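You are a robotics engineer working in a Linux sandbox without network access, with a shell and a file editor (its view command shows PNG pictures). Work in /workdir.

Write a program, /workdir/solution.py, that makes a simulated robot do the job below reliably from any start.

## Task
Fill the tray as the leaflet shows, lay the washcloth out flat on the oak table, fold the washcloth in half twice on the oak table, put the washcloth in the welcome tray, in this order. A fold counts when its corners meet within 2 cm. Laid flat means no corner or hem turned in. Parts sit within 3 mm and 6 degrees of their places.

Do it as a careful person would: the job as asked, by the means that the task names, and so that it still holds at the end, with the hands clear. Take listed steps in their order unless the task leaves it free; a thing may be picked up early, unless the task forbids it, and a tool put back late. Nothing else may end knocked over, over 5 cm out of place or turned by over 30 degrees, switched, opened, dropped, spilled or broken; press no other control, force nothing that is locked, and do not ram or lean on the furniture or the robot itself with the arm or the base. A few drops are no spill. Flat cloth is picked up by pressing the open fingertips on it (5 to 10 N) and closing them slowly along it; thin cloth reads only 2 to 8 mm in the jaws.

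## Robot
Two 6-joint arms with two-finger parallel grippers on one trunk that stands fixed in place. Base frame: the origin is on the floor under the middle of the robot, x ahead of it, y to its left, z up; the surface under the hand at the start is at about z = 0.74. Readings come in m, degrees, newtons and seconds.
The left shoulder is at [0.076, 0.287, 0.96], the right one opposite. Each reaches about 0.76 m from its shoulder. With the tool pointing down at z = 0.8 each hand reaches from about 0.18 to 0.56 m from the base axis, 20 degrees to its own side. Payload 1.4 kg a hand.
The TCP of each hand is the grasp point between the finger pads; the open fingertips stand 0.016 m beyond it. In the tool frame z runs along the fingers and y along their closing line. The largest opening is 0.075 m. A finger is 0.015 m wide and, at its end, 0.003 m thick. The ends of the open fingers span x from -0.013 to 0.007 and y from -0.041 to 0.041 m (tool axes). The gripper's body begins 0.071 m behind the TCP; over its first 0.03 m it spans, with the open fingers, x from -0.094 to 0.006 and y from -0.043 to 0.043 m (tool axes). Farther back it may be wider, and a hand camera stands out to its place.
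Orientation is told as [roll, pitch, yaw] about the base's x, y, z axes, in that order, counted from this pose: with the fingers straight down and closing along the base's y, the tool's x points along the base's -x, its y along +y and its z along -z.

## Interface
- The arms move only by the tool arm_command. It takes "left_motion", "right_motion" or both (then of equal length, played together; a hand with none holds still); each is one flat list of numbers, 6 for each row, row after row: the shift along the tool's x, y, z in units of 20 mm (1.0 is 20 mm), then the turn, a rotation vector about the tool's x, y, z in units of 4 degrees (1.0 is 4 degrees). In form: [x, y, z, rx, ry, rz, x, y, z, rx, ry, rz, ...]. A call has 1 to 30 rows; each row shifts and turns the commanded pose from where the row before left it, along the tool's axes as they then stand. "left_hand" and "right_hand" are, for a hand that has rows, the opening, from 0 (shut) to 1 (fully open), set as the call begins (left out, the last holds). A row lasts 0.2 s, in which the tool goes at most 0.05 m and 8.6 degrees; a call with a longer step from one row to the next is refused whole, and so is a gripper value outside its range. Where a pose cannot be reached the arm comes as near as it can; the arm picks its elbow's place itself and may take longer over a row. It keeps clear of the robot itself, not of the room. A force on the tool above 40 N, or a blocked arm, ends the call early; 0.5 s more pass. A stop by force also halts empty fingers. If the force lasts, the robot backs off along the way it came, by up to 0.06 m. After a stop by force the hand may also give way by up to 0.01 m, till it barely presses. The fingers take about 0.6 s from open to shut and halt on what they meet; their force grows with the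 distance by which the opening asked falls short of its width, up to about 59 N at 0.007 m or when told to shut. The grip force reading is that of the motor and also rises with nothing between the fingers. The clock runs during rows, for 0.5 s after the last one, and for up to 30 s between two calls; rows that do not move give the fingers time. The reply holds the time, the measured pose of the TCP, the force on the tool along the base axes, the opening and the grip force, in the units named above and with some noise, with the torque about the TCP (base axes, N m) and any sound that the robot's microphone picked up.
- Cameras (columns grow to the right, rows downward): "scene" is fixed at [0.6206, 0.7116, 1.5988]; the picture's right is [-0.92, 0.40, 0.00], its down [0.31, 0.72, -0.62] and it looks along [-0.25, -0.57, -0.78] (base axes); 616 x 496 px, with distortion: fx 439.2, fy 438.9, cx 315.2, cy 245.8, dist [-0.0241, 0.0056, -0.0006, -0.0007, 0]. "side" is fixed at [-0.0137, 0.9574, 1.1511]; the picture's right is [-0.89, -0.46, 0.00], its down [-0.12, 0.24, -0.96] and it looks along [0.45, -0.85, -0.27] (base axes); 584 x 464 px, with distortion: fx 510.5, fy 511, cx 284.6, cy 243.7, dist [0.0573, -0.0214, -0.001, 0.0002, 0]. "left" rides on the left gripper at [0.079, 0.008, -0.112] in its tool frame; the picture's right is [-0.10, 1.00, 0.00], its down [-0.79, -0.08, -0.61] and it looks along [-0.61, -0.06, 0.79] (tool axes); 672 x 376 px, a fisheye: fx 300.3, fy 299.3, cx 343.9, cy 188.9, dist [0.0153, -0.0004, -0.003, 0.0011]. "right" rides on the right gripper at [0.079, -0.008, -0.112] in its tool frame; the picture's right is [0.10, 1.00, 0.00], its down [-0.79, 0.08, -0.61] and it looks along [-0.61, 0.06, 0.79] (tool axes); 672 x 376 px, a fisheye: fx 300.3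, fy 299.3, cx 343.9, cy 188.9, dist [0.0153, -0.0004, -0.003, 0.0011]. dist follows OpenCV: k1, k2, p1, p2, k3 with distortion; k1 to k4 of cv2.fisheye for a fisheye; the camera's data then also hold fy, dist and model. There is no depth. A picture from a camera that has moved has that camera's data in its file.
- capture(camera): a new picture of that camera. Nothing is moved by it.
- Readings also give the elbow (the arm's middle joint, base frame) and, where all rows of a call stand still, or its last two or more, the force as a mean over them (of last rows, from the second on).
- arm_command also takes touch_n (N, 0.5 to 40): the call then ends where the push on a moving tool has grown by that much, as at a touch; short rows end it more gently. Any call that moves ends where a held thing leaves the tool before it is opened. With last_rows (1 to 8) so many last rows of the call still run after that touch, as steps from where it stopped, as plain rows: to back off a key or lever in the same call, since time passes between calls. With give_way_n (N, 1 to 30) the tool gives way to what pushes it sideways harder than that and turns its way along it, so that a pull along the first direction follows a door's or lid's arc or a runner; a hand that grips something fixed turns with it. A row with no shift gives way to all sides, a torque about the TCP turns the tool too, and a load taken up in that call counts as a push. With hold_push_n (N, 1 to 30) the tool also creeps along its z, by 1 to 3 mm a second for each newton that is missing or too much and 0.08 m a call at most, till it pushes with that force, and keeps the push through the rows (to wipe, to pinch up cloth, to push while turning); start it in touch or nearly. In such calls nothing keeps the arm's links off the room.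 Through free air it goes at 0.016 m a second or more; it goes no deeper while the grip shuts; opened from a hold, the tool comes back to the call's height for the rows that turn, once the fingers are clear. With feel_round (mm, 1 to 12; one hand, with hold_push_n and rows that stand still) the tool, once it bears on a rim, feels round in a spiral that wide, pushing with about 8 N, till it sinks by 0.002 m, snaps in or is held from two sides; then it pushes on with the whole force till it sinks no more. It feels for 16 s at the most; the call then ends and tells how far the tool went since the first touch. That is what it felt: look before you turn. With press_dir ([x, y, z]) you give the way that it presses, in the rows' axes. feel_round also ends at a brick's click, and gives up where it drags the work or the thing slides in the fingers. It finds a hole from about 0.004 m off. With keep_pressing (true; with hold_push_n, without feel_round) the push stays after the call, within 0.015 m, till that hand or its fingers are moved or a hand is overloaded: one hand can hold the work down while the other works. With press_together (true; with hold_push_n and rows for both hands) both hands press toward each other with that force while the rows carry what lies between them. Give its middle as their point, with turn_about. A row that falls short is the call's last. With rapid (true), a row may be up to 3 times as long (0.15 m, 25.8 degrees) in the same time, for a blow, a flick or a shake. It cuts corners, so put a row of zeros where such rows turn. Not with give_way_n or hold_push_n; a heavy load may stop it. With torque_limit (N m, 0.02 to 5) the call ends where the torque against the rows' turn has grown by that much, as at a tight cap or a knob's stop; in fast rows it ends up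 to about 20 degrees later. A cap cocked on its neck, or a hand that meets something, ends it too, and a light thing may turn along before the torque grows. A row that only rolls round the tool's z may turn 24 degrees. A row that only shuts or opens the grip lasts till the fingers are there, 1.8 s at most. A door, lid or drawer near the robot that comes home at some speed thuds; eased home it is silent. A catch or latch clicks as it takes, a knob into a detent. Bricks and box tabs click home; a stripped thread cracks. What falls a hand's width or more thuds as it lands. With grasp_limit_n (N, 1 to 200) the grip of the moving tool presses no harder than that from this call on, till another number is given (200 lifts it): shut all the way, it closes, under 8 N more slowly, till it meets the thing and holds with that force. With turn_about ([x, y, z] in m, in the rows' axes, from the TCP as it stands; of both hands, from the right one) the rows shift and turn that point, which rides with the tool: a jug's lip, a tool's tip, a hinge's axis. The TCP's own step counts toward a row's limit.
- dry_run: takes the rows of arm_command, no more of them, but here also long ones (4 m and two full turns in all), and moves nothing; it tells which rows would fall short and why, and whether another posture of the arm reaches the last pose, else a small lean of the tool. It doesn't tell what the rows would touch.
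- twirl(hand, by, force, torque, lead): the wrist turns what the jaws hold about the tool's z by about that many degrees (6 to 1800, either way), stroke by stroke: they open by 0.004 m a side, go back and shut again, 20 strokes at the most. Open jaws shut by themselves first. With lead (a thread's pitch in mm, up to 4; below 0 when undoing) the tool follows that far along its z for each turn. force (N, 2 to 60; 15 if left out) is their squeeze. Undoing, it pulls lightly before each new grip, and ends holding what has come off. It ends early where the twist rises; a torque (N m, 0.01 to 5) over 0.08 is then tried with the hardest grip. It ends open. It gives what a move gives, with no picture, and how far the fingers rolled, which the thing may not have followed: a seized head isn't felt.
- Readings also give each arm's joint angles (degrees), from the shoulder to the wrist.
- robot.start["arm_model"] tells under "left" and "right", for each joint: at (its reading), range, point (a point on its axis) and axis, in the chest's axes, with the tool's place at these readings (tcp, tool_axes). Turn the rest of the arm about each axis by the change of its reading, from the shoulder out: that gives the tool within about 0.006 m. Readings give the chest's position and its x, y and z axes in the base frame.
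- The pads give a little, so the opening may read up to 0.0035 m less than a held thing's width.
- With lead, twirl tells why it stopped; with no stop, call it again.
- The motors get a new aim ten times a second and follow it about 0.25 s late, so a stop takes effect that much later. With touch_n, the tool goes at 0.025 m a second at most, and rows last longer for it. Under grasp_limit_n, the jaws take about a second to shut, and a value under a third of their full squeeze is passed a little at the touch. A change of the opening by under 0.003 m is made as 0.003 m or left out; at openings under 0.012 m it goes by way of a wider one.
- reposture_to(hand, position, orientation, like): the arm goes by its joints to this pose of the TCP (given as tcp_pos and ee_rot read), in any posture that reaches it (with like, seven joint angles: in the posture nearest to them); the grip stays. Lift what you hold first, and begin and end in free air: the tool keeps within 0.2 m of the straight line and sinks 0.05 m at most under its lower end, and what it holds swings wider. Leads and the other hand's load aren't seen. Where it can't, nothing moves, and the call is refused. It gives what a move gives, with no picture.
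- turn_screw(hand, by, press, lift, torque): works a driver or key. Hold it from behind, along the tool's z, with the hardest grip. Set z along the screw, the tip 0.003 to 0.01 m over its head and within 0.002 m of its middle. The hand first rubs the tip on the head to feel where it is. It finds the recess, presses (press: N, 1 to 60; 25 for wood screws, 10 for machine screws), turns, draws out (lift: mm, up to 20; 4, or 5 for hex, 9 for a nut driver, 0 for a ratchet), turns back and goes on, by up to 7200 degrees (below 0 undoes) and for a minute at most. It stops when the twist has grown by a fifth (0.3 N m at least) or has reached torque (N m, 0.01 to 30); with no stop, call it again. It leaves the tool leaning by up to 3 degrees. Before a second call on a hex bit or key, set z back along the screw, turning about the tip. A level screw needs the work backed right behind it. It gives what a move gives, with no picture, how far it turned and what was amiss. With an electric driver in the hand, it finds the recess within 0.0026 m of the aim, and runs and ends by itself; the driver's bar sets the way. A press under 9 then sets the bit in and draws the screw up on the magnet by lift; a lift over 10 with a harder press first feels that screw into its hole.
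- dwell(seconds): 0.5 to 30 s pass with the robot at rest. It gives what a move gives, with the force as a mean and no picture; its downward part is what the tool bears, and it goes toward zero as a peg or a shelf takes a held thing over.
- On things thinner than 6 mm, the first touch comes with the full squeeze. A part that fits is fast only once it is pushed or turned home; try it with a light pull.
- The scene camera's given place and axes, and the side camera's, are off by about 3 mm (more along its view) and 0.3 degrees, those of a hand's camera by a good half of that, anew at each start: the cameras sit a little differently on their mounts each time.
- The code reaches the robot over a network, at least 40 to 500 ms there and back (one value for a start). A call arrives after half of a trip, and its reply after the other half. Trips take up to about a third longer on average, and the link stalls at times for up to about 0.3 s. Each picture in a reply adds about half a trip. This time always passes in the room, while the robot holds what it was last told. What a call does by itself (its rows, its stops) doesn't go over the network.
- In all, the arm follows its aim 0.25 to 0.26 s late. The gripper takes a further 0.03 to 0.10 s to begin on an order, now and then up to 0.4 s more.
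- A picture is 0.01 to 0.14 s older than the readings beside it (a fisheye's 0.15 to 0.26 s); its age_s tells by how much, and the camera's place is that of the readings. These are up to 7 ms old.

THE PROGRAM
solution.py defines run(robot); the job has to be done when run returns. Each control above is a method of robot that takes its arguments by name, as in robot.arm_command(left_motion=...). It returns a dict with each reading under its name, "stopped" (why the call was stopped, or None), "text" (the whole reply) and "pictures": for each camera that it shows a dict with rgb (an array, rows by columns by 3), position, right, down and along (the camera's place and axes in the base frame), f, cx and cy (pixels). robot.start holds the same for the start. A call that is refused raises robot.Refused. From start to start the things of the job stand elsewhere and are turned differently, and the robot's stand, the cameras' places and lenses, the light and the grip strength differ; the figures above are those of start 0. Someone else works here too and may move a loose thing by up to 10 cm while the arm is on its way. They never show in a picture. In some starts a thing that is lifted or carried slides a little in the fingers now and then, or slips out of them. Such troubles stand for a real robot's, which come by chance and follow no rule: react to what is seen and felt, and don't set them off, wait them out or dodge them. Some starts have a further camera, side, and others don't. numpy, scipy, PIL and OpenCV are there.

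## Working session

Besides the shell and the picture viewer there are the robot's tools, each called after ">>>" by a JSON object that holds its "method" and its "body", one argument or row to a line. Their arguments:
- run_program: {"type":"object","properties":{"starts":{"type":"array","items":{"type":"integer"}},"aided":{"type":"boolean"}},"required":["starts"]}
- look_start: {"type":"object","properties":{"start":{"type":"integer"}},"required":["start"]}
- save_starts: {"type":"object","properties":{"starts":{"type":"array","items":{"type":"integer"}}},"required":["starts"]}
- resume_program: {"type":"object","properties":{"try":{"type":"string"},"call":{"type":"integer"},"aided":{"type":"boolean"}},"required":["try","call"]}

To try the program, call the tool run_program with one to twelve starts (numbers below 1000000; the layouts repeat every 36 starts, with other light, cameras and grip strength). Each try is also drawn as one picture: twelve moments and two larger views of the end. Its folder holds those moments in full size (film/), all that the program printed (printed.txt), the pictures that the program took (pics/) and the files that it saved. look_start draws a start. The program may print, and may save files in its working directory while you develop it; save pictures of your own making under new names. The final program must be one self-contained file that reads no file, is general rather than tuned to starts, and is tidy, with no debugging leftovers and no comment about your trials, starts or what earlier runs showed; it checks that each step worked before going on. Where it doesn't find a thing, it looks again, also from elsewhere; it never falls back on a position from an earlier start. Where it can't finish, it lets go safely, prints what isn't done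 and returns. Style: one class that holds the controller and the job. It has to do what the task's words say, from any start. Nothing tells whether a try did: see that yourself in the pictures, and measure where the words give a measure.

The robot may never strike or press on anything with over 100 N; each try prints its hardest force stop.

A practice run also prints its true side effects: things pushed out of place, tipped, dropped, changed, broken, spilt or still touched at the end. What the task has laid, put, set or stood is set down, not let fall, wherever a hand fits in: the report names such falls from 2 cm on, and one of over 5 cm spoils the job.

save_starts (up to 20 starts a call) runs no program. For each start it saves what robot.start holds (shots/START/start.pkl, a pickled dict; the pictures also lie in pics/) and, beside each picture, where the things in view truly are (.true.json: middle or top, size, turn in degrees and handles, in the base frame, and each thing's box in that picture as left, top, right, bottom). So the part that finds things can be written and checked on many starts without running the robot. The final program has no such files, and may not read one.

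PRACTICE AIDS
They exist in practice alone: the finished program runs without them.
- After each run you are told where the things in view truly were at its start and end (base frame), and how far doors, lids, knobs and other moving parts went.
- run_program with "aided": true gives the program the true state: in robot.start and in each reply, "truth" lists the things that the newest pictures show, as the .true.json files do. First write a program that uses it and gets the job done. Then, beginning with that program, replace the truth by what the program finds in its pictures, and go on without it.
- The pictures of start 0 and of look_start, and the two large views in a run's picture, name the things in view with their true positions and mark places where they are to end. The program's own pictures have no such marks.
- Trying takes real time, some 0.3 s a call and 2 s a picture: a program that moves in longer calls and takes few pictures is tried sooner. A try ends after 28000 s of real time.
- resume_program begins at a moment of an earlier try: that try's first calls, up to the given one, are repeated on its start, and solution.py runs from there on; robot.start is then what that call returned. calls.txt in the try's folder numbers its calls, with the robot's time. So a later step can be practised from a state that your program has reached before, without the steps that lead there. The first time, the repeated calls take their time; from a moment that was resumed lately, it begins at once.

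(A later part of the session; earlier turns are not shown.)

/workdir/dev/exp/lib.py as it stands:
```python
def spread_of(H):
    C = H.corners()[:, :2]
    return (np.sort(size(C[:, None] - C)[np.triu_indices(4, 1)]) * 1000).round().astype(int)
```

>>> {"method": "resume_program", "body": {
  "try": "024_start17",
  "call": 70,
  "aided": true
}}

```text
start 17: the program ran to its end; ended at 226 s after 45 calls; force stops 0; side effects: none; picture: runs/027_start17/film.png
truly, at the start (base frame, m): monoi flask middle [0.579, -0.193, 0.779], turned 50.0 degrees; lotion flask middle [0.238, -0.337, 0.779], turned 94.0 degrees; bath salts flask middle [0.526, -0.335, 0.779], turned 87.0 degrees; guest soap middle [0.435, -0.325, 0.752], turned 42.0 degrees; bud vase middle [0.576, -0.28, 0.764], turned -15.0 degrees; tiare flower middle [0.54, 0.001, 0.751], turned -44.0 degrees; washcloth middle [0.31, 0.102, 0.757], its own corners [[0.272, 0.199, 0.743], [0.342, 0.12, 0.743], [0.435, 0.008, 0.743], [0.185, 0.052, 0.743]], 39% lying open; oak table top [0.525, 0.375, 0.74], turned -90.0 degrees; welcome tray top [0.333, -0.175, 0.746], turned -90.0 degrees; flower block middle [0.575, 0.055, 0.754], turned -90.0 degrees; welcome tray middle [0.38, -0.175, 0.751], turned -90.0 degrees
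truly, at the end (base frame, m): monoi flask middle [0.579, -0.193, 0.779], turned 50.0 degrees; lotion flask middle [0.238, -0.337, 0.779], turned 94.0 degrees; bath salts flask middle [0.526, -0.335, 0.779], turned 87.0 degrees; guest soap middle [0.435, -0.325, 0.752], turned 42.0 degrees; bud vase middle [0.576, -0.28, 0.764], turned -15.0 degrees; tiare flower middle [0.568, -0.009, 0.751], turned -176.0 degrees; washcloth middle [0.424, 0.205, 0.754], its own corners [[0.482, 0.275, 0.743], [0.487, 0.275, 0.764], [0.502, 0.277, 0.75], [0.486, 0.281, 0.75]], 28% lying open; oak table top [0.525, 0.375, 0.74], turned -90.0 degrees; welcome tray top [0.333, -0.175, 0.746], turned -90.0 degrees; flower block middle [0.575, 0.055, 0.754], turned -90.0 degrees
fold1 done at call 87
before [ 3  6 13] [17 13 11]
held w9.0 tipz 15 NR [ 68 -10  10] FR [ 44 -23  -3]
over w9.0 tipz 28 NR [68  5 20] FR [ 43 -15  24]
open w35.0 tipz 27 NR [70 30 -5] FR [53 24  9]
step w35.0 tipz 32 NR [69 32 -9] FR [53 26  5]
step w35.0 tipz 42 NR [ 69  32 -11] FR [53 27  3]
final w75.0 tipz 274 NR [ 70  31 -18] FR [55 29 -4]
miss [4 6 7] [20  2  7] [ 5  0 21] 20
cpu 2 MB 179 t 225.4 calls 115
```

```bash
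cd /workdir/dev; ls; wc -l src/*.py; cat build.py; cat go.sh; nproc; free -g
```

```text
__pycache__
build.py
calib.pkl
common.py
cv.py
devtools.py
ed.py
exp
fs.py
fs1.py
go.sh
job.py
kin.py
lg.py
ov.py
sheet.py
src
src_ctx6
t1.py
t10.py
t11.py
t12.py
t13.py
t14.py
t15.py
t16.py
t17.py
t18.py
t19.py
t2.py
t20.py
t21.py
t22.py
t23.py
t24.py
t25.py
t26.py
t27.py
t28.py
t29.py
t3.py
t30.py
t31.py
t32.py
t33.py
t34.py
t35.py
t36.py
t4.py
t40.py
t41.py
t42.py
t43.py
t44.py
t45.py
t46.py
t47.py
t48.py
t5.py
t6.py
t7.py
t8.py
t9.py
trayfit.py
zoom.py
   168 src/a_head.py
   218 src/b_arm.py
   266 src/c_sight.py
   218 src/d_plan.py
    14 src/e_reach.py
   234 src/f_find.py
   555 src/g_parts.py
   484 src/h_cloth.py
  2157 total
import glob,sys
src=''.join(open(f).read() for f in sorted(glob.glob('/workdir/dev/src/*.py')))
open('/workdir/dev/job.py','w').write(src)
if len(sys.argv)>1:
    if sys.argv[1]!='final': src+='\n\n'+open('/workdir/dev/devtools.py').read()+'\n\n'+open('/workdir/dev/exp/lib.py').read()+'\n\n'+open('/workdir/dev/exp/'+sys.argv[1]+'.py').read()
    open('/workdir/solution.py','w').write(src)
    compile(src,'solution.py','exec')
#!/bin/bash
# go.sh EXP RUN CALL "python assignments"
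cd /workdir/dev; python3 build.py $1; printf '\nRESUME = ("%s", %s)\n%s\n' "$2" "$3" "$4" >> /workdir/solution.py
2
               total        used        free      shared  buff/cache   available
Mem:               3           0           3           0           0           3
Swap:              0           0           0
```

```bash
cd /workdir/dev; cat src/a_head.py src/b_arm.py
```

```text
"""Fill the welcome tray as its leaflet shows, then flatten, fold and stow the washcloth."""
import itertools

import cv2
import numpy as np
from scipy import ndimage, optimize
from scipy.spatial.transform import Rotation

HANDS = ("left", "right")
OTHER = {"left": "right", "right": "left"}
JOINTS = [0, 1, 3, 4, 5, 6]          # the six real joints among the seven readings
STIFFNESS = np.array([80.0, 80, 80, 10, 10, 10])  # of the joints, N m per radian
UP = np.array([0.0, 0.0, 1.0])
TABLE = 0.74                         # height of the table top
CLUTTER = 0.085                      # nothing loose on it stands higher
JAW = 0.075                          # largest opening
PLATE = (0.16, 0.433, 0.861)         # front, half width and top of the plate that carries the arms
TIP = 0.016                          # fingertips beyond the TCP
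RELEASE = 0.004                      # how far each finger opens to let a part go
VASE_HEIGHT = 0.048
CLOTH = 0.297                        # side of the washcloth
STEP = 0.002                         # fineness of its outlines
MARKED = 0.5                         # how much a mark stands out from its rim at the least, as a logarithm
SURE, FAIR = 0.5, 0.3                # how well an outline has to match when found and when followed

# The tray, in its own frame: origin under its middle, x toward the row of holes.
TRAY_HALF = (0.150, 0.105)
TRAY_TOP = 0.022
BAY = (-0.047, 0.0965, 0.0987)       # x of the middle, half sizes
BAY_FLOOR = 0.006
RECESS = (0.0746, 0.0169, 0.0267)
HOLE_X, HOLE_R = 0.122, 0.0151
HOLE_Y = (0.0700, 0.0231, -0.0238, -0.0701)

# What an arm's readings may be off by: joint zeros, give under gravity, play, base and hand offsets.
FLAW_MEAN = np.r_[np.zeros(6), 0.001, 0.0003, 0.012, 0.012, 0.002, 0.001, 0, 0, -0.005, 0, -0.014, np.zeros(6)]
FLAW_SPREAD = np.r_[0.015, 0.015, 0.015, 0.045, 0.035, 0.04, 0.0003, 0.0005, 0.006, 0.006, 0.002, 0.001,
                    0.012, 0.005, 0.004, 0.005, 0.007, 0.0015, 0.0015, 0.002, 0.003, 0.003, 0.003]

# The hand's shape in its tool frame: points on a finger (y from its pad) and balls (x, y, z, radius).
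FINGER = np.array([[0, 0, 0.016], [0, 0.003, 0.016], [0.007, 0.004, 0.009], [-0.013, 0.003, 0.007], [0.008, 0, -0.005],
                   [0.008, 0.007, -0.02], [-0.012, 0.006, -0.01], [-0.033, 0.005, -0.02], [-0.033, 0, -0.02],
                   [0.009, 0.016, -0.043], [-0.02, 0.01, -0.04], [-0.05, 0.008, -0.043], [0.01, 0.026, -0.066],
                   [-0.03, 0.02, -0.066], [-0.07, 0.015, -0.066]])
BALLS = np.array([[x, y, -0.089, 0.02] for x in (-0.076, -0.044, -0.012) for y in (-0.025, 0, 0.025)]
                 + [[-0.044, 0, -0.13, 0.035], [-0.044, 0, -0.17, 0.042], [0.01, 0, -0.125, 0.012],
                    [0.045, 0, -0.125, 0.012], [0.09, 0, -0.122, 0.025]])
GUARD = 0.004 + np.repeat([0, 0.027, 0.01, 0, -0.008], [30, 9, 2, 3, 5])  # what the robot keeps between these and its body


def turn(vector):
    """Rotation matrix (or matrices) of a rotation vector in radians."""
    return Rotation.from_rotvec(vector).as_matrix()


def twist(matrix):
    """Rotation vector of a rotation matrix."""
    return Rotation.from_matrix(matrix).as_rotvec()


def facing(yaw, pitch=0.0, roll=0.0):
    """Tool axes for angles in degrees; a pitch below zero points the fingers forward."""
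    angles = np.stack(np.broadcast_arrays(roll, pitch, yaw), -1)
    return Rotation.from_euler("xyz", angles, degrees=True).as_matrix() * [-1, 1, -1]


def unit(vector):
    vector = np.asarray(vector, float)
    return vector / (np.linalg.norm(vector, axis=-1, keepdims=True) + 1e-12)


def size(vector):
    return np.linalg.norm(vector, axis=-1)


def heading(vector):
    """Direction of a vector in the table's plane, in degrees."""
    return np.degrees(np.arctan2(vector[1], vector[0]))


def toward(degrees):
    """Level unit vector of a heading."""
    angle = np.radians(degrees)
    return np.stack([np.cos(angle), np.sin(angle), 0 * angle], -1)


def wrap(degrees, period=360):
    return (degrees + period / 2) % period - period / 2


def spot(xy, z):
    return np.array([xy[0], xy[1], z])


def ramp(value, low, high):
    return np.clip((value - low) / (high - low), 0, 1)


def enclosed(outline):
    """Area inside a level outline, above zero if it runs counterclockwise."""
    x, y = outline[:, 0], outline[:, 1]
    return (x @ np.roll(y, -1) - y @ np.roll(x, -1)) / 2


def shape(profile, balls, grip, square=False, crown=None, mark=None):
    """A mesh of stacked rings from rows (z, half length, half width, tinted up to the next row), all in mm.

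    balls cover the part; grip is the height at which it is held; crown is the radius and the heights of an
    untinted head that may hide the rest; mark is the height and radius of a round spot on top, and the tint it lacks.
    """
    rows = np.concatenate([np.linspace(a, [*b[:3], a[3]], int(size(np.subtract(a, b)[:3]) / 6) + 1, endpoint=False)
                           for a, b in zip(profile, profile[1:])] + [profile[-1:]])
    circle = toward(np.arange(32) * 11.25)
    ring = np.clip(circle * 2 ** 0.5, -1, 1) if square else circle
    mesh = ring * rows[:, None, [1, 2, 0]] + rows[:, :1, None] * UP
    head = None if crown is None else np.concatenate([circle * crown[0] + z * UP for z in crown[1:]]) / 1000
    return dict(mesh=mesh / 1000, tinted=rows[:-1, 3] > 0, balls=np.array(balls) / 1000, grip=grip / 1000,
                crown=head, square=square, mark=mark and (mark[0] / 1000, mark[1] / 1000, mark[2]))


FLASK = shape([(0, 0, 0, 1), (0, 14.5, 14.5, 1), (0.6, 15, 15, 1), (22.4, 15, 15, 0), (47, 15, 15, 1), (56, 15, 15, 1),
               (61, 12.8, 12.8, 1), (64, 9.5, 9.5, 0)],
              [(0, 0, 12, 15), (0, 0, 30, 15), (0, 0, 48, 15), (0, 0, 69, 10)], 48, crown=(9.5, 64, 78))
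VASE = shape([(0, 0, 0, 1), (0, 12.5, 12.5, 1), (2.5, 15, 15, 1), (48, 15, 15, 1), (48, 0, 0, 1)],
             [(0, 0, 12, 15), (0, 0, 34, 15)], 37, mark=(48, 4.8, 2))
FLOWER = shape([(0, 0, 0, 1), (0, 2.5, 2.5, 1), (51, 2.5, 2.5, 1), (54, 5.5, 5.5, 1), (62, 5.5, 5.5, 0)],
               [(0, 0, 5, 4), (0, 0, 20, 4), (0, 0, 35, 4), (0, 0, 60, 20)], 64, crown=(18, 62, 66), mark=(64.5, 3.1, 1))
SOAP = shape([(0, 0, 0, 1), (0, 23.5, 13.5, 1), (2.5, 25.7, 15.7, 1), (21.5, 25.7, 15.7, 1), (24, 23.5, 13.5, 1), (24, 0, 0, 1)],
             [(-11, 0, 8, 18), (11, 0, 8, 18)], 17, square=True)
BLOCK = shape([(0, 0, 0, 1), (0, 22, 22, 1), (28, 22, 22, 1), (28, 0, 0, 1)],
              [(x, y, 14, 14) for x in (-10, 10) for y in (-10, 10)], 20, square=True, mark=(28, 3, 2))

# Each part with the mix of redness, blueness and brightness that sets it off, and its seat in the tray.
PARTS = {
    "yellow flask": dict(FLASK, mix=(-0.5, -1, 0), seat=(HOLE_X, HOLE_Y[0], BAY_FLOOR), rim=TRAY_TOP),
    "pink flask": dict(FLASK, mix=(1, 1, 0), seat=(HOLE_X, HOLE_Y[1], BAY_FLOOR), rim=TRAY_TOP),
    "blue flask": dict(FLASK, mix=(-1, 0.6, -0.2), seat=(HOLE_X, HOLE_Y[2], BAY_FLOOR), rim=TRAY_TOP),
    "vase": dict(VASE, mix=(-0.8, 0, -0.6), seat=(HOLE_X, HOLE_Y[3], BAY_FLOOR), rim=TRAY_TOP),
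    "flower": dict(FLOWER, mix=(-1, -0.4, 0), seat=(HOLE_X, HOLE_Y[3], BAY_FLOOR + 0.012), rim=BAY_FLOOR + VASE_HEIGHT),
    "soap": dict(SOAP, mix=(-1.5, -1, 0), seat=(RECESS[0], 0, 0.012), rim=TRAY_TOP),
    "block": dict(BLOCK, mix=None),
}


class Housekeeper:
    """Controller of the two arms, their sight, and the job."""

    def __init__(self, robot):
        self.robot = robot
        self.now = robot.start
        self.arm = {h: self.read_arm(h) for h in HANDS}
        self.flaw = {h: FLAW_MEAN.copy() for h in HANDS}
        self.aim = {h: self.reading(h) for h in HANDS}
        self.mount = {h: self.read_mount(h) for h in HANDS}
        self.dice = np.random.default_rng(0)
        self.last_moved = None
        self.busy = set()
        self.shunned = {hand: [] for hand in HANDS}
        self.backdrop = 1.0
        self.tray = None
        self.sightings = []
        self.things = {}
        self.oak = {}
        self.seated = []
        self.load = None
        self.clues = []
        self.folded = False
        self.patience = 12

    # ------------------------------------------------------------------ kinematics

    def read_arm(self, hand):
        """Link lengths and joint ranges from the robot's description of an arm."""
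        model = self.robot.start["arm_model"][hand]
        chest = np.array(self.robot.start["chest position"])
        at = np.radians(model["at"])[JOINTS]
        point = np.array(model["point"])[JOINTS] + chest
        roll_axis = unit(model["axis"][6])
        wrist = point[5] + roll_axis * ((point[4] - point[5]) @ roll_axis)
        forearm = point[3] - point[2]
        return dict(
            side=1 if hand == "right" else -1, range=np.radians(model["range"])[JOINTS],
            base=spot(point[0], point[1, 2]), lead=size(point[1, :2] - point[0, :2]),
            upper=size(point[2] - point[1]), fore=size(forearm), link=size(wrist - point[3]),
            kink=at[1] + at[2] - np.arctan2(size(forearm[:2]), forearm[2]),
            wrist=np.array(model["tool_axes"]) @ (wrist - chest - model["tcp"]))

    def read_mount(self, hand):
        """Place and axes of a hand's camera in its tool frame."""
        picture = self.robot.start["pictures"][hand]
        place, axes = self.reading(hand)
        return axes.T @ (picture["position"] - place), axes.T @ self.given_axes(picture)

    def reading(self, hand):
        roll, pitch, yaw = self.now[hand + "_ee_rot"]
        return np.array(self.now[hand + "_tcp_pos"]), facing(yaw, pitch, roll)

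    def chain(self, hand, q):
        """Tool place, tool axes and the points shoulder, elbow, forearm's end and wrist."""
        arm = self.arm[hand]
        q = np.moveaxis(np.asarray(q), -1, 0)[..., None]
        swing = np.degrees(arm["side"] * q[0, ..., 0])
        out, across = toward(swing), toward(swing + 90)
        slope = q[1] + q[2] + q[3]
        shoulder = arm["base"] + arm["lead"] * out
        elbow = shoulder + arm["upper"] * (np.sin(q[1]) * out + np.cos(q[1]) * UP)
        bend = q[1] + q[2] - arm["kink"]
        end = elbow + arm["fore"] * (np.sin(bend) * out + np.cos(bend) * UP)
        link = np.sin(slope) * out + np.cos(slope) * UP
        back = np.cos(slope) * out - np.sin(slope) * UP
        lean, roll = arm["side"] * (np.pi / 2 - q[4]), arm["side"] * q[5]
        beside = np.cos(lean) * across - np.sin(lean) * link
        axes = np.stack([np.cos(roll) * back + np.sin(roll) * beside, np.cos(roll) * beside - np.sin(roll) * back,
                         np.cos(lean) * link + np.sin(lean) * across], -1)
        wrist = end + arm["link"] * link
        return wrist - axes @ arm["wrist"], axes, (shoulder, elbow, end, wrist), (out, across, back)

    def solve(self, hand, place, axes):
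        """Joint angles for tool poses; the elbow is left straight where a pose is too far."""
        arm = self.arm[hand]
        reach = place + axes @ arm["wrist"] - arm["base"]
        swing = np.arctan2(reach[..., 1], reach[..., 0])
        out, across = toward(np.degrees(swing)), toward(np.degrees(swing) + 90)
        along = axes[..., 2]
        slope = np.arctan2((along * out).sum(-1), along[..., 2]) % (2 * np.pi)
        r = size(reach[..., :2]) - arm["lead"] - arm["link"] * np.sin(slope)
        z = reach[..., 2] - arm["link"] * np.cos(slope)
        upper, fore = arm["upper"], arm["fore"]
        bend = np.arccos(np.clip((r * r + z * z - upper ** 2 - fore ** 2) / (2 * upper * fore), -1, 1))
        lift = np.arctan2(r, z) - np.arctan2(fore * np.sin(bend), upper + fore * np.cos(bend))
        ahead = np.sin(slope)[..., None] * UP - np.cos(slope)[..., None] * out
        lean = np.arcsin(np.clip((along * across).sum(-1), -1, 1))
        roll = np.arctan2((axes[..., 1] * ahead).sum(-1), -(axes[..., 0] * ahead).sum(-1))
        side = arm["side"]
        return np.stack([side * swing, lift, bend + arm["kink"], slope - lift - bend - arm["kink"],
                         np.pi / 2 - side * lean, side * roll], -1)

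    def slack(self, hand, q):
        """Degrees to the nearest joint limit or to a straight elbow."""
        arm = self.arm[hand]
        room = np.minimum(q - arm["range"][:, 0], arm["range"][:, 1] - q).min(-1)
        return np.degrees(np.minimum(room, (q[..., 2] - arm["kink"] - 0.1) / 2))

    def within_range(self, hand, q):
        low, high = self.arm[hand]["range"].T
        return np.clip(q, np.maximum(low + 0.005, np.where(np.arange(6) == 2, self.arm[hand]["kink"] + 0.11, -9)), high - 0.005)

    def give(self, hand, q, flaw):
        """How far each joint truly stands from its reading."""
        place, axes, (shoulder, elbow, end, wrist), (out, across, back) = self.chain(hand, q)
        grip = place + axes @ [-0.035, 0, -0.1]
        masses = [(1.47, (shoulder + elbow) / 2), (0.98, (elbow + end) / 2), (0.87, (end + 3 * wrist) / 4), (0.75, grip)]
        load = [9.8 * sum(m * ((c - pivot) * out).sum(-1) for m, c in masses[k:])
                for k, pivot in enumerate((shoulder, elbow, end))]
        load.append(self.arm[hand]["side"] * (back * np.cross(grip - wrist, -7.35 * UP)).sum(-1))
        load = np.stack(load, -1)
        error = np.zeros(np.shape(q)) + flaw[:6]
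        error[..., 1:5] += flaw[6:10] * load
        error[..., 3:5] += flaw[10:12] * np.tanh(load[..., 2:] / 0.05)
        return error

    def true_pose(self, hand, q, flaw=None):
        """Where the tool truly is at these joint readings."""
        flaw = self.flaw[hand] if flaw is None else flaw
        place, axes = self.chain(hand, q + self.give(hand, q, flaw))[:2]
        base, tilt = self.arm[hand]["base"], turn([flaw[15], flaw[16], 0])
        return (place + axes @ flaw[17:20] - base) @ tilt.T + base + flaw[12:15], tilt @ axes @ turn(flaw[20:23])

    def joints_for(self, hand, place, axes):
        """Joint readings at which the tool truly has this pose."""
        flaw = self.flaw[hand]
        base, tilt = self.arm[hand]["base"], turn([flaw[15], flaw[16], 0])
        axes = tilt.T @ axes @ turn(flaw[20:23]).T
        q = self.solve(hand, (place - base - flaw[12:15]) @ tilt + base - axes @ flaw[17:20], axes)
        readings = q - self.give(hand, q - flaw[:6], flaw)
        straight = q[..., 2] < self.arm[hand]["kink"] + 0.02
        readings[..., 2] = np.where(straight, self.arm[hand]["kink"], readings[..., 2])
        return readings

    def joints(self, hand):
        return self.solve(hand, *self.reading(hand))

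    def pose(self, hand):
        """True pose of the tool now."""
        return self.true_pose(hand, self.joints(hand))

    def goal(self, hand):
        """True pose that the tool is commanded to."""
        return self.true_pose(hand, self.solve(hand, *self.aim[hand]))

    def width(self, hand):
        return self.now[hand + "_gripper_width"]

    # ------------------------------------------------------------------ motion

    @staticmethod
    def strides(places, axes, step, degrees):
        """How many rows of this length and turn it takes from each pose to the next."""
        spins = np.degrees(size(twist(axes[1:] @ axes[:-1].transpose(0, 2, 1))))
        return np.maximum(size(np.diff(places, axis=0)) / step, spins / degrees)

    @staticmethod
    def resample(marks, stations, track, **options):
        return np.stack([np.interp(marks, stations, column, **options) for column in track.T], 1)

    def play(self, tracks, grip=None, **options):
        """Run joint tracks of one or both hands as rows; returns why it stopped early, if it did."""
        count, strides, poses = max(len(track) for track in tracks.values()), [], {}
        tracks = {hand: np.vstack([self.solve(hand, *self.aim[hand]), track] + [track[-1]] * (count - len(track))) for hand, track in tracks.items()}
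        for hand, track in tracks.items():
            self.last_moved = hand
            if self.slack(hand, track[-1]) < 0:
                raise RuntimeError(f"a pose is beyond the {hand} arm")
            strides.append(self.strides(*self.chain(hand, track)[:2], 0.046, 8))
        marks = np.concatenate([k + np.linspace(0, 1, int(stride) + 2)[1:] for k, stride in enumerate(np.max(strides, 0))])
        for hand, track in tracks.items():
            poses[hand] = list(zip(*self.chain(hand, self.resample(marks, np.arange(count + 1), track))[:2]))
        for hand, width in (grip or {}).items():
            options[hand + "_hand"] = float(np.clip(width / JAW, 0, 1))
        for first in range(0, len(marks), 30):
            for hand in tracks:
                rows = []
                for place, axes in poses[hand][first:first + 30]:
                    was, old = self.aim[hand]
                    rows += [*(old.T @ (place - was) / 0.02), *(np.degrees(twist(old.T @ axes)) / 4)]
                    self.aim[hand] = place, axes
                options[hand + "_motion"] = [round(float(value), 5) for value in rows]
            self.now = self.robot.arm_command(**options)
            why = self.now["stopped"] or next((text for key, text in self.now.items() if "out of reach" in key), None)
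            for hand in tracks:
                if any(key.startswith(hand + " hand out of reach") for key in self.now):
                    self.shunned[hand].append(self.solve(hand, *self.aim[hand]))
                if why:
                    self.aim[hand] = self.reading(hand)
            if why:
                return why
        return None

    def lines(self, paths, step, stray):
        """Joint tracks that take one or both tools, in step, on straight lines through true poses, or within stray of them."""
        was = {hand: self.goal(hand) for hand in paths}
        tracks = {hand: [] for hand in paths}
        for leg in zip(*paths.values()):
            shifts = {hand: (np.asarray(place, float) - was[hand][0], twist(was[hand][1].T @ (was[hand][1] if axes is None else axes)))
                      for hand, (place, axes) in zip(paths, leg)}
            count = max(max(size(shift) / step, np.degrees(size(spin)) / min(7.5, 400 * step)) for shift, spin in shifts.values())
            share = np.linspace(0, 1, int(count) + 2)[1:, None]
            for hand, (shift, spin) in shifts.items():
                places, turns = was[hand][0] + share * shift, was[hand][1] @ turn(share * spin)
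                tracks[hand].append(self.within_range(hand, self.joints_for(hand, places, turns)))
                if size(self.true_pose(hand, tracks[hand][-1])[0] - places).max() > stray:
                    raise RuntimeError(f"a straight move is beyond the {hand} arm")
                was[hand] = places[-1], turns[-1]
        return {hand: np.concatenate(track) for hand, track in tracks.items()}

    def glide(self, paths, step=0.03, grip=None, rest=0, stray=0.012, **options):
        """Straight moves of one or both tools through lists of true poses."""
        tracks = self.lines(paths, step, stray)
        for hand, track in tracks.items():
            tracks[hand] = np.concatenate([track] + [track[-1:]] * rest)
        return self.play(tracks, None if grip is None else dict.fromkeys(paths, grip), **options)

    def move(self, hand, place, axes=None, step=0.03, **options):
        return self.glide({hand: [(place, axes)]}, step, **options)

    def hold_still(self, hands, rows=1, width=None, **options):
        """Rows without a move, for the jaws or for pressing."""
        tracks = {hand: np.array([self.solve(hand, *self.aim[hand])] * rows) for hand in hands}
        return self.play(tracks, None if width is None else dict.fromkeys(hands, width), **options)

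    def settle(self, hand, place, axes, within=0.0007, tries=5):
        """Shift the command until the tool is read to be at a place in spite of the joints' friction."""
        for _ in range(tries):
            miss = place - self.pose(hand)[0]
            if size(miss[:2]) < within and abs(miss[2]) < 2.5 * within:
                return
            aim = self.goal(hand)[0]
            if size(aim + miss - place) > 0.012:
                return
            self.steer(hand, [(aim + 0.4 * miss, axes), (aim + 0.8 * miss, axes)])

    def steer(self, hand, path, step=0.03, **options):
        """Straight moves of one tool, which nothing is expected to stop."""
        why = self.glide({hand: path}, step, **options)
        if why:
            raise RuntimeError(f"the {hand} arm was stopped: {why}")
```

```bash
cd /workdir/dev; cat src/c_sight.py src/e_reach.py
```

```text
    # ------------------------------------------------------------------ cameras

    @staticmethod
    def given_axes(picture):
        return Rotation.from_matrix(np.array([picture["right"], picture["down"], picture["along"]]).T).as_matrix()

    def camera_pose(self, hand, place, axes):
        offset, facing_axes = self.mount[hand]
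        return place + axes @ offset, axes @ facing_axes

    def view_of(self, camera, picture):
        """A picture with its camera's true pose and a mask of the pixels that show the room."""
        view = dict(picture, camera=camera, place=np.array(picture["position"]), axes=self.given_axes(picture))
        view["free"] = np.ones(picture["rgb"].shape[:2], bool)
        if camera in HANDS:
            offset, facing_axes = self.mount[camera]
            tool_axes = view["axes"] @ facing_axes.T
            view["q"] = self.solve(camera, view["place"] - tool_axes @ offset, tool_axes)
            view["tool"] = self.true_pose(camera, view["q"])
            view["place"], view["axes"] = self.camera_pose(camera, *view["tool"])
            view["free"] = self.free_pixels(camera, view.setdefault("width", self.width(camera)))
        return view

    def look(self, camera):
        return self.view_of(camera, self.robot.capture(camera=camera)["pictures"][camera])

    def free_pixels(self, hand, width):
        """Pixels of a hand's camera that lie inside its lens circle and beside its gripper."""
        lens = self.robot.start["pictures"][hand]
        view = dict(lens, place=self.mount[hand][0], axes=self.mount[hand][1])
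        free = np.zeros(lens["rgb"].shape[:2], np.uint8)
        cv2.circle(free, (int(lens["cx"]), int(lens["cy"])), 322, 1, -1)
        blade = np.array([[0.007, 0.004, 0.014], [0.009, 0.008, -0.02], [0.010, 0.026, -0.06], [0.010, 0.029, -0.072],
                          [-0.07, 0.02, -0.072], [-0.07, 0, -0.07], [-0.02, 0, 0], [-0.007, 0, 0.016], [0.005, 0, 0.017]])
        for side in (-1, 1):
            outline = self.project(view, (blade + [0, width / 2, 0]) * [1, side, 1])
            cv2.fillPoly(free, [np.round(outline).astype(np.int32)], 0)
        cv2.rectangle(free, (150, 272), (550, free.shape[0]), 0, -1)
        return cv2.erode(free, np.ones((9, 9), np.uint8)) > 0

    @staticmethod
    def project(view, points):
        """Pixels of points in the room."""
        local = (np.asarray(points, float) - view["place"]) @ view["axes"]
        x, y, z, k = local[..., 0], local[..., 1], local[..., 2], view["dist"]
        if view["model"] == "fisheye":
            r = np.hypot(x, y) + 1e-12
            angle = np.arctan2(r, z)
            a2 = angle * angle
            scale = angle * (1 + a2 * (k[0] + a2 * (k[1] + a2 * (k[2] + a2 * k[3])))) / r
            x, y = x * scale, y * scale
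        else:
            x, y = x / np.maximum(z, 1e-3), y / np.maximum(z, 1e-3)
            r2 = np.minimum(x * x + y * y, 2)
            scale = 1 + r2 * (k[0] + r2 * (k[1] + r2 * k[4]))
            x, y = (x * scale + 2 * k[2] * x * y + k[3] * (r2 + 2 * x * x),
                    y * scale + k[2] * (r2 + 2 * y * y) + 2 * k[3] * x * y)
        return np.stack([view["f"] * x + view["cx"], view["fy"] * y + view["cy"]], -1)

    @staticmethod
    def rays(view, pixels):
        """Unit directions in the room of pixels."""
        flat = np.asarray(pixels, float).reshape(-1, 1, 2)
        lens = np.array([[view["f"], 0, view["cx"]], [0, view["fy"], view["cy"]], [0, 0, 1]])
        undo = cv2.fisheye.undistortPoints if view["model"] == "fisheye" else cv2.undistortPoints
        plane = undo(flat, lens, np.array(view["dist"], float))[:, 0]
        return (unit(np.c_[plane, np.ones(len(plane))]) @ view["axes"].T).reshape(np.shape(pixels)[:-1] + (3,))

    def on_level(self, view, pixels, z):
        """Points at height z that pixels show."""
        rays = self.rays(view, pixels)
        return view["place"] + rays * ((z - view["place"][2]) / np.minimum(rays[..., 2:], -1e-3))

    @staticmethod
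    def sample(image, pixels):
        """Interpolated values of an image at pixels of any shape; zero outside it."""
        shape = pixels.shape[:-1]
        flat = pixels.reshape(-1, 2).astype(np.float32)
        grid = np.resize(flat, (-(-len(flat) // 1024), 1024, 2))
        values = cv2.remap(image.astype(np.float32, copy=False), grid, None, cv2.INTER_LINEAR)
        return values.reshape((-1,) + image.shape[2:])[:len(flat)].reshape(shape + image.shape[2:])

    @staticmethod
    def clear(view, pixels):
        """Which of these pixels show the room."""
        limit = np.array(view["free"].shape[::-1]) - 1
        column, row = np.moveaxis(np.clip(np.round(pixels), 0, limit).astype(int), -1, 0)
        return view["free"][row, column] & ((pixels >= 0) & (pixels <= limit)).all(-1)

    @staticmethod
    def level_grid(low, high, z, cell):
        """Points of a level raster; the first index runs along x, the second along y."""
        x, y = np.meshgrid(np.arange(low[0], high[0], cell), np.arange(low[1], high[1], cell), indexing="ij")
        return np.stack([x, y, np.full_like(x, z)], -1)

    def tints(self, view):
        """Per pixel: redness, blueness and brightness, as logarithms relative to the oak."""
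        if "tints" not in view:
            log = np.log(cv2.GaussianBlur(view["rgb"].astype(np.float32), (0, 0), 0.7) + 6)
            tints = np.dstack([log[..., 0] - log[..., 1], log[..., 2] - log[..., 1], log[..., 1]])
            pixels = self.project(view, self.level_grid((0.25, -0.45), (0.7, 0.6), TABLE, 0.01))
            found = self.sample(tints, pixels)[self.clear(view, pixels)]
            oak = found[(abs(found[:, 0] - 0.17) < 0.17) & (abs(found[:, 1] + 0.32) < 0.2) & (found[:, 2] > 4)]
            known = self.oak.setdefault(view["camera"], [])
            if len(oak) > 100:
                known.append(np.median(oak[oak[:, 2] >= np.percentile(oak[:, 2], 40)], 0))
            view["tints"] = tints - np.median(known or [(0.17, -0.3, 5.2)], 0).astype(np.float32)
        return view["tints"]

    # ------------------------------------------------------------------ the tray, and the arms' flaws

    def tray_points(self, local, tray=None):
        """Points of the tray's frame in the room."""
        x, y, yaw = self.tray if tray is None else tray
        return np.asarray(local, float) @ turn([0, 0, yaw]).T + [x, y, TABLE]

    def tray_local(self, points):
        """Points of the room in the tray's frame."""
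        return (points - self.tray_points([0, 0, 0])) @ turn([0, 0, self.tray[2]])

    @staticmethod
    def tray_edges():
        """Points on the edges of the tray's top, their directions off the top, and which are its outline."""
        points, normals, outer = [], [], []
        for (middle, half_x, half_y), sign, step in (((0, 0.1497, 0.1046), 1, 0.006), (BAY, -1, 0.006), (RECESS, -1, 0.004)):
            for nx, ny in ((1, 0), (-1, 0), (0, 1), (0, -1)):
                run = half_y if nx else half_x
                for t in np.linspace(0.004 - run, run - 0.004, int(2 * run / step)):
                    points.append([middle + nx * half_x + abs(ny) * t, ny * half_y + abs(nx) * t, TRAY_TOP])
                    normals.append([sign * nx, sign * ny, 0])
                    outer.append(sign > 0)
        for y, out in itertools.product(HOLE_Y, toward(np.arange(24) * 15.0)):
            points.append(HOLE_R * out + [HOLE_X, y, TRAY_TOP])
            normals.append(-out)
            outer.append(False)
        return np.array(points), np.array(normals, float), np.array(outer)

    @staticmethod
    def slopes(view, blur):
        """Gradients of brightness and of redness, relative to the local level."""
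        image = cv2.GaussianBlur(view["rgb"].astype(np.float32), (0, 0), blur)
        level = cv2.GaussianBlur(image, (0, 0), 6) + 8
        slope = np.stack([cv2.Sobel(image, cv2.CV_32F, 1, 0), cv2.Sobel(image, cv2.CV_32F, 0, 1)], -2) / (8 * level[..., None, :])
        return [slope @ np.float32(mix) * view["free"][..., None] for mix in ([0.4, 0.45, 0.15], [1.3, -1.7, -0.1])]

    def edge_pixels(self, view, points, normals, tangents):
        """Pixels of edge points and the unit normals of those edges in the picture."""
        pixels = self.project(view, points)
        along = self.project(view, points + 1e-3 * tangents) - pixels
        across = unit(along[:, ::-1] * [1, -1])
        off = self.project(view, points + 1e-3 * normals) - pixels
        return pixels, across * np.sign((off * across).sum(1))[:, None]

    @staticmethod
    def peaks(response, offsets):
        """Offset and strength of the best ridge in each column; strength 0 where it lies at an end."""
        best = (response * np.exp(-0.5 * (offsets[:, None] / offsets[-1]) ** 2)).argmax(0)
        height = response[best, np.arange(response.shape[1])]
        weight = np.clip(response - 0.6 * height, 0, None) * (abs(offsets[:, None] - offsets[best]) <= 1.5)
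        inside = (best > 0) & (best < len(offsets) - 1)
        return (weight * offsets[:, None]).sum(0) / (weight.sum(0) + 1e-9), height * inside

    def fit_to_tray(self, view, search=0.0, leeway=(0.015, 0.1)):
        """The camera pose under which the tray's edges match the picture, or None.

        search is how many degrees to hunt around first; leeway is the trust in the given pose (m, rad).
        """
        local, normals, outer = self.tray_edges()
        points, normals = self.tray_points(local), normals @ turn([0, 0, self.tray[2]]).T
        tangents = np.cross(normals, UP)
        against_table = outer & (((view["place"] - points) * normals).sum(1) < 0.01)
        fit = dict(view)

        def response(slopes, pixels, across):
            bright, red = (-(self.sample(slope, pixels) * across).sum(-1) for slope in slopes)
            return np.where(against_table, red, bright)

        if search:
            slopes, best = self.slopes(view, 2.0), -np.inf
            angles = np.radians(np.arange(-search, search + 0.1, 0.5))
            for roll in np.radians(np.arange(-(search // 3), search // 3 + 1) * 2):
                trial = dict(view, axes=view["axes"] @ turn([0, 0, roll]))
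                pixels, across = self.edge_pixels(trial, points, normals, tangents)
                du, dv = ((self.project(dict(trial, axes=trial["axes"] @ turn(d)), points) - pixels) / 0.01
                          for d in ([0.01, 0, 0], [0, 0.01, 0]))
                shifted = pixels + angles[:, None, None, None] * du + angles[:, None, None] * dv
                score = np.tanh(response(slopes, shifted, across) / 0.05).sum(-1)
                if score.max() > best:
                    i, j = np.unravel_index(score.argmax(), score.shape)
                    best, fit["axes"] = score.max(), trial["axes"] @ turn([angles[i], angles[j], 0])
        slopes = self.slopes(view, 0.8)
        prior = np.diag(np.repeat(leeway, 3) ** -2.0)
        for reach in (7, 5, 4, 3, 2.5, 2, 2):
            pixels, across = self.edge_pixels(fit, points, normals, tangents)
            offsets = np.arange(-reach, reach + 0.01, 0.25)
            miss, strength = self.peaks(response(slopes, pixels + offsets[:, None, None] * across, across), offsets)
            seen = self.clear(view, pixels)
            usable = seen & (strength > 0.025)
            effect = np.stack([((self.project(dict(fit, place=fit["place"] + d[:3], axes=turn(d[3:]) @ fit["axes"]), points)
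                                 - pixels) * across).sum(1) / 1e-4 for d in np.eye(6) * 1e-4], 1)
            drift = np.r_[fit["place"] - view["place"], twist(fit["axes"] @ view["axes"].T)]
            weight = usable * 2.0
            for _ in range(6):
                information = effect.T @ (effect * weight[:, None])
                change = np.linalg.solve(information + prior, effect.T @ (weight * miss) - prior @ drift)
                rest = miss - effect @ change
                weight = 2 * usable / (1 + (4 * rest / reach) ** 2)
            fit["place"], fit["axes"] = fit["place"] + change[:3], turn(change[3:]) @ fit["axes"]
        fit["information"], fit["matched"], fit["seen"] = information, (usable & (abs(rest) < 1)).sum(), seen.sum()
        return fit if fit["matched"] > max(70, 0.45 * fit["seen"]) else None

    def spot_tray(self, view):
        """Rough x, y and yaw of the tray from its colour and its dark holes, or None."""
        cell = 0.005
        grid = self.level_grid((0.1, -0.65), (0.85, 0.35), TABLE + TRAY_TOP, cell)
        pixels = self.project(view, grid)
        red, blue, bright = np.moveaxis(self.sample(self.tints(view), pixels), -1, 0)
        seen = self.clear(view, pixels)
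        teak = (red > 0.16) & (red < 0.62) & (blue < -0.03) & (bright > -1.7)
        oak = (abs(red) < 0.1) & (abs(blue) < 0.15) & (bright > -0.6)
        x, y = np.meshgrid(np.arange(-44, 45) * cell, np.arange(-44, 45) * cell, indexing="ij")
        best = (0.3, None)
        for yaw in np.radians(np.arange(-30, 31, 3)):
            beyond = np.maximum(abs(x * np.cos(yaw) + y * np.sin(yaw)) - TRAY_HALF[0], abs(y * np.cos(yaw) - x * np.sin(yaw)) - TRAY_HALF[1])
            inside, ring = np.float32(beyond < 0), np.float32((beyond > 0.005) & (beyond < 0.035))
            score = (cv2.filter2D(np.float32(teak & seen) - np.float32(oak & seen), -1, inside / inside.sum())
                     + cv2.filter2D(np.float32(oak & seen) - np.float32(teak & seen), -1, 0.5 * ring / ring.sum()))
            if score.max() > best[0]:
                best = score.max(), np.r_[grid.reshape(-1, 3)[score.argmax(), :2], yaw]
        return best[1]

    def learn_from(self, view, search=0.0):
        """Fit a hand's picture to the tray and keep it for the calibration."""
        fit = self.fit_to_tray(view, search)
        if fit is not None:
            spread = 4 * np.linalg.inv(fit["information"] + np.eye(6)) + np.diag([0.0005] * 3 + [0.0012] * 3) ** 2
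            frame = turn([0, 0, self.tray[2]])
            self.sightings.append(dict(
                hand=view["camera"], q=view["q"], place=frame.T @ (fit["place"] - self.tray_points([0, 0, 0])),
                axes=frame.T @ fit["axes"], weight=np.linalg.cholesky(np.linalg.inv(spread)).T))
        return fit

    def calibrate(self):
        """The flaws of both arms and the tray's pose that best explain all sightings of the tray."""
        count = len(FLAW_MEAN)
        groups = {hand: {key: np.array([s[key] for s in self.sightings if s["hand"] == hand])
                         for key in ("q", "place", "axes", "weight")} for hand in HANDS}

        def residuals(x):
            parts = [x[3:]]
            for k, (hand, group) in enumerate(groups.items()):
                if len(group["q"]):
                    flaw = FLAW_MEAN + FLAW_SPREAD * x[3 + k * count:3 + (k + 1) * count]
                    place, axes = self.camera_pose(hand, *self.true_pose(hand, group["q"], flaw))
                    seen_axes = turn([0, 0, x[2]]) @ group["axes"]
                    miss = np.c_[self.tray_points(group["place"], x[:3]) - place, twist(seen_axes @ axes.transpose(0, 2, 1))]
                    parts.append((group["weight"] @ miss[..., None]).ravel())
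            return np.concatenate(parts)

        start = np.concatenate([self.tray] + [(self.flaw[hand] - FLAW_MEAN) / FLAW_SPREAD for hand in HANDS])
        scale = np.r_[0.005, 0.005, 0.01, np.ones(2 * count)]
        x = optimize.least_squares(residuals, start, x_scale=scale, loss="soft_l1", f_scale=2.5, max_nfev=12).x
        self.tray = x[:3]
        for k, hand in enumerate(HANDS):
            self.flaw[hand] = FLAW_MEAN + FLAW_SPREAD * x[3 + k * count:3 + (k + 1) * count]

    def eased(self, hand, place, axes, width=0.02, skip=("arm",)):
        """The least tilt of these tool axes with which a hand is comfortable at a place."""
        tilts = np.array([lean * toward(way) for lean in range(0, 76, 5) for way in range(0, 360, 30)])
        options = turn(np.radians(tilts)) @ axes
        q = self.joints_for(hand, np.asarray(place, float), options)
        room = self.room(hand, q, width, skip, low=True)
        cost = size(tilts) + 4 * np.clip(10 - self.slack(hand, q), 0, None) + 15 * ramp(room, 0.015, 0.005) + 1000 * (room < 0.005)
        return options[cost.argmin()]

    def bearing(self, hand, q, force):
        """Joint aims with which the tool, held up at these readings, pushes with this force."""
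        tips = [place + TIP * axes[..., 2] for place, axes, *_ in (self.chain(hand, q), self.chain(hand, q + 1e-4 * np.eye(6)))]
        return q + (tips[1] - tips[0]) @ force / 1e-4 / STIFFNESS
```

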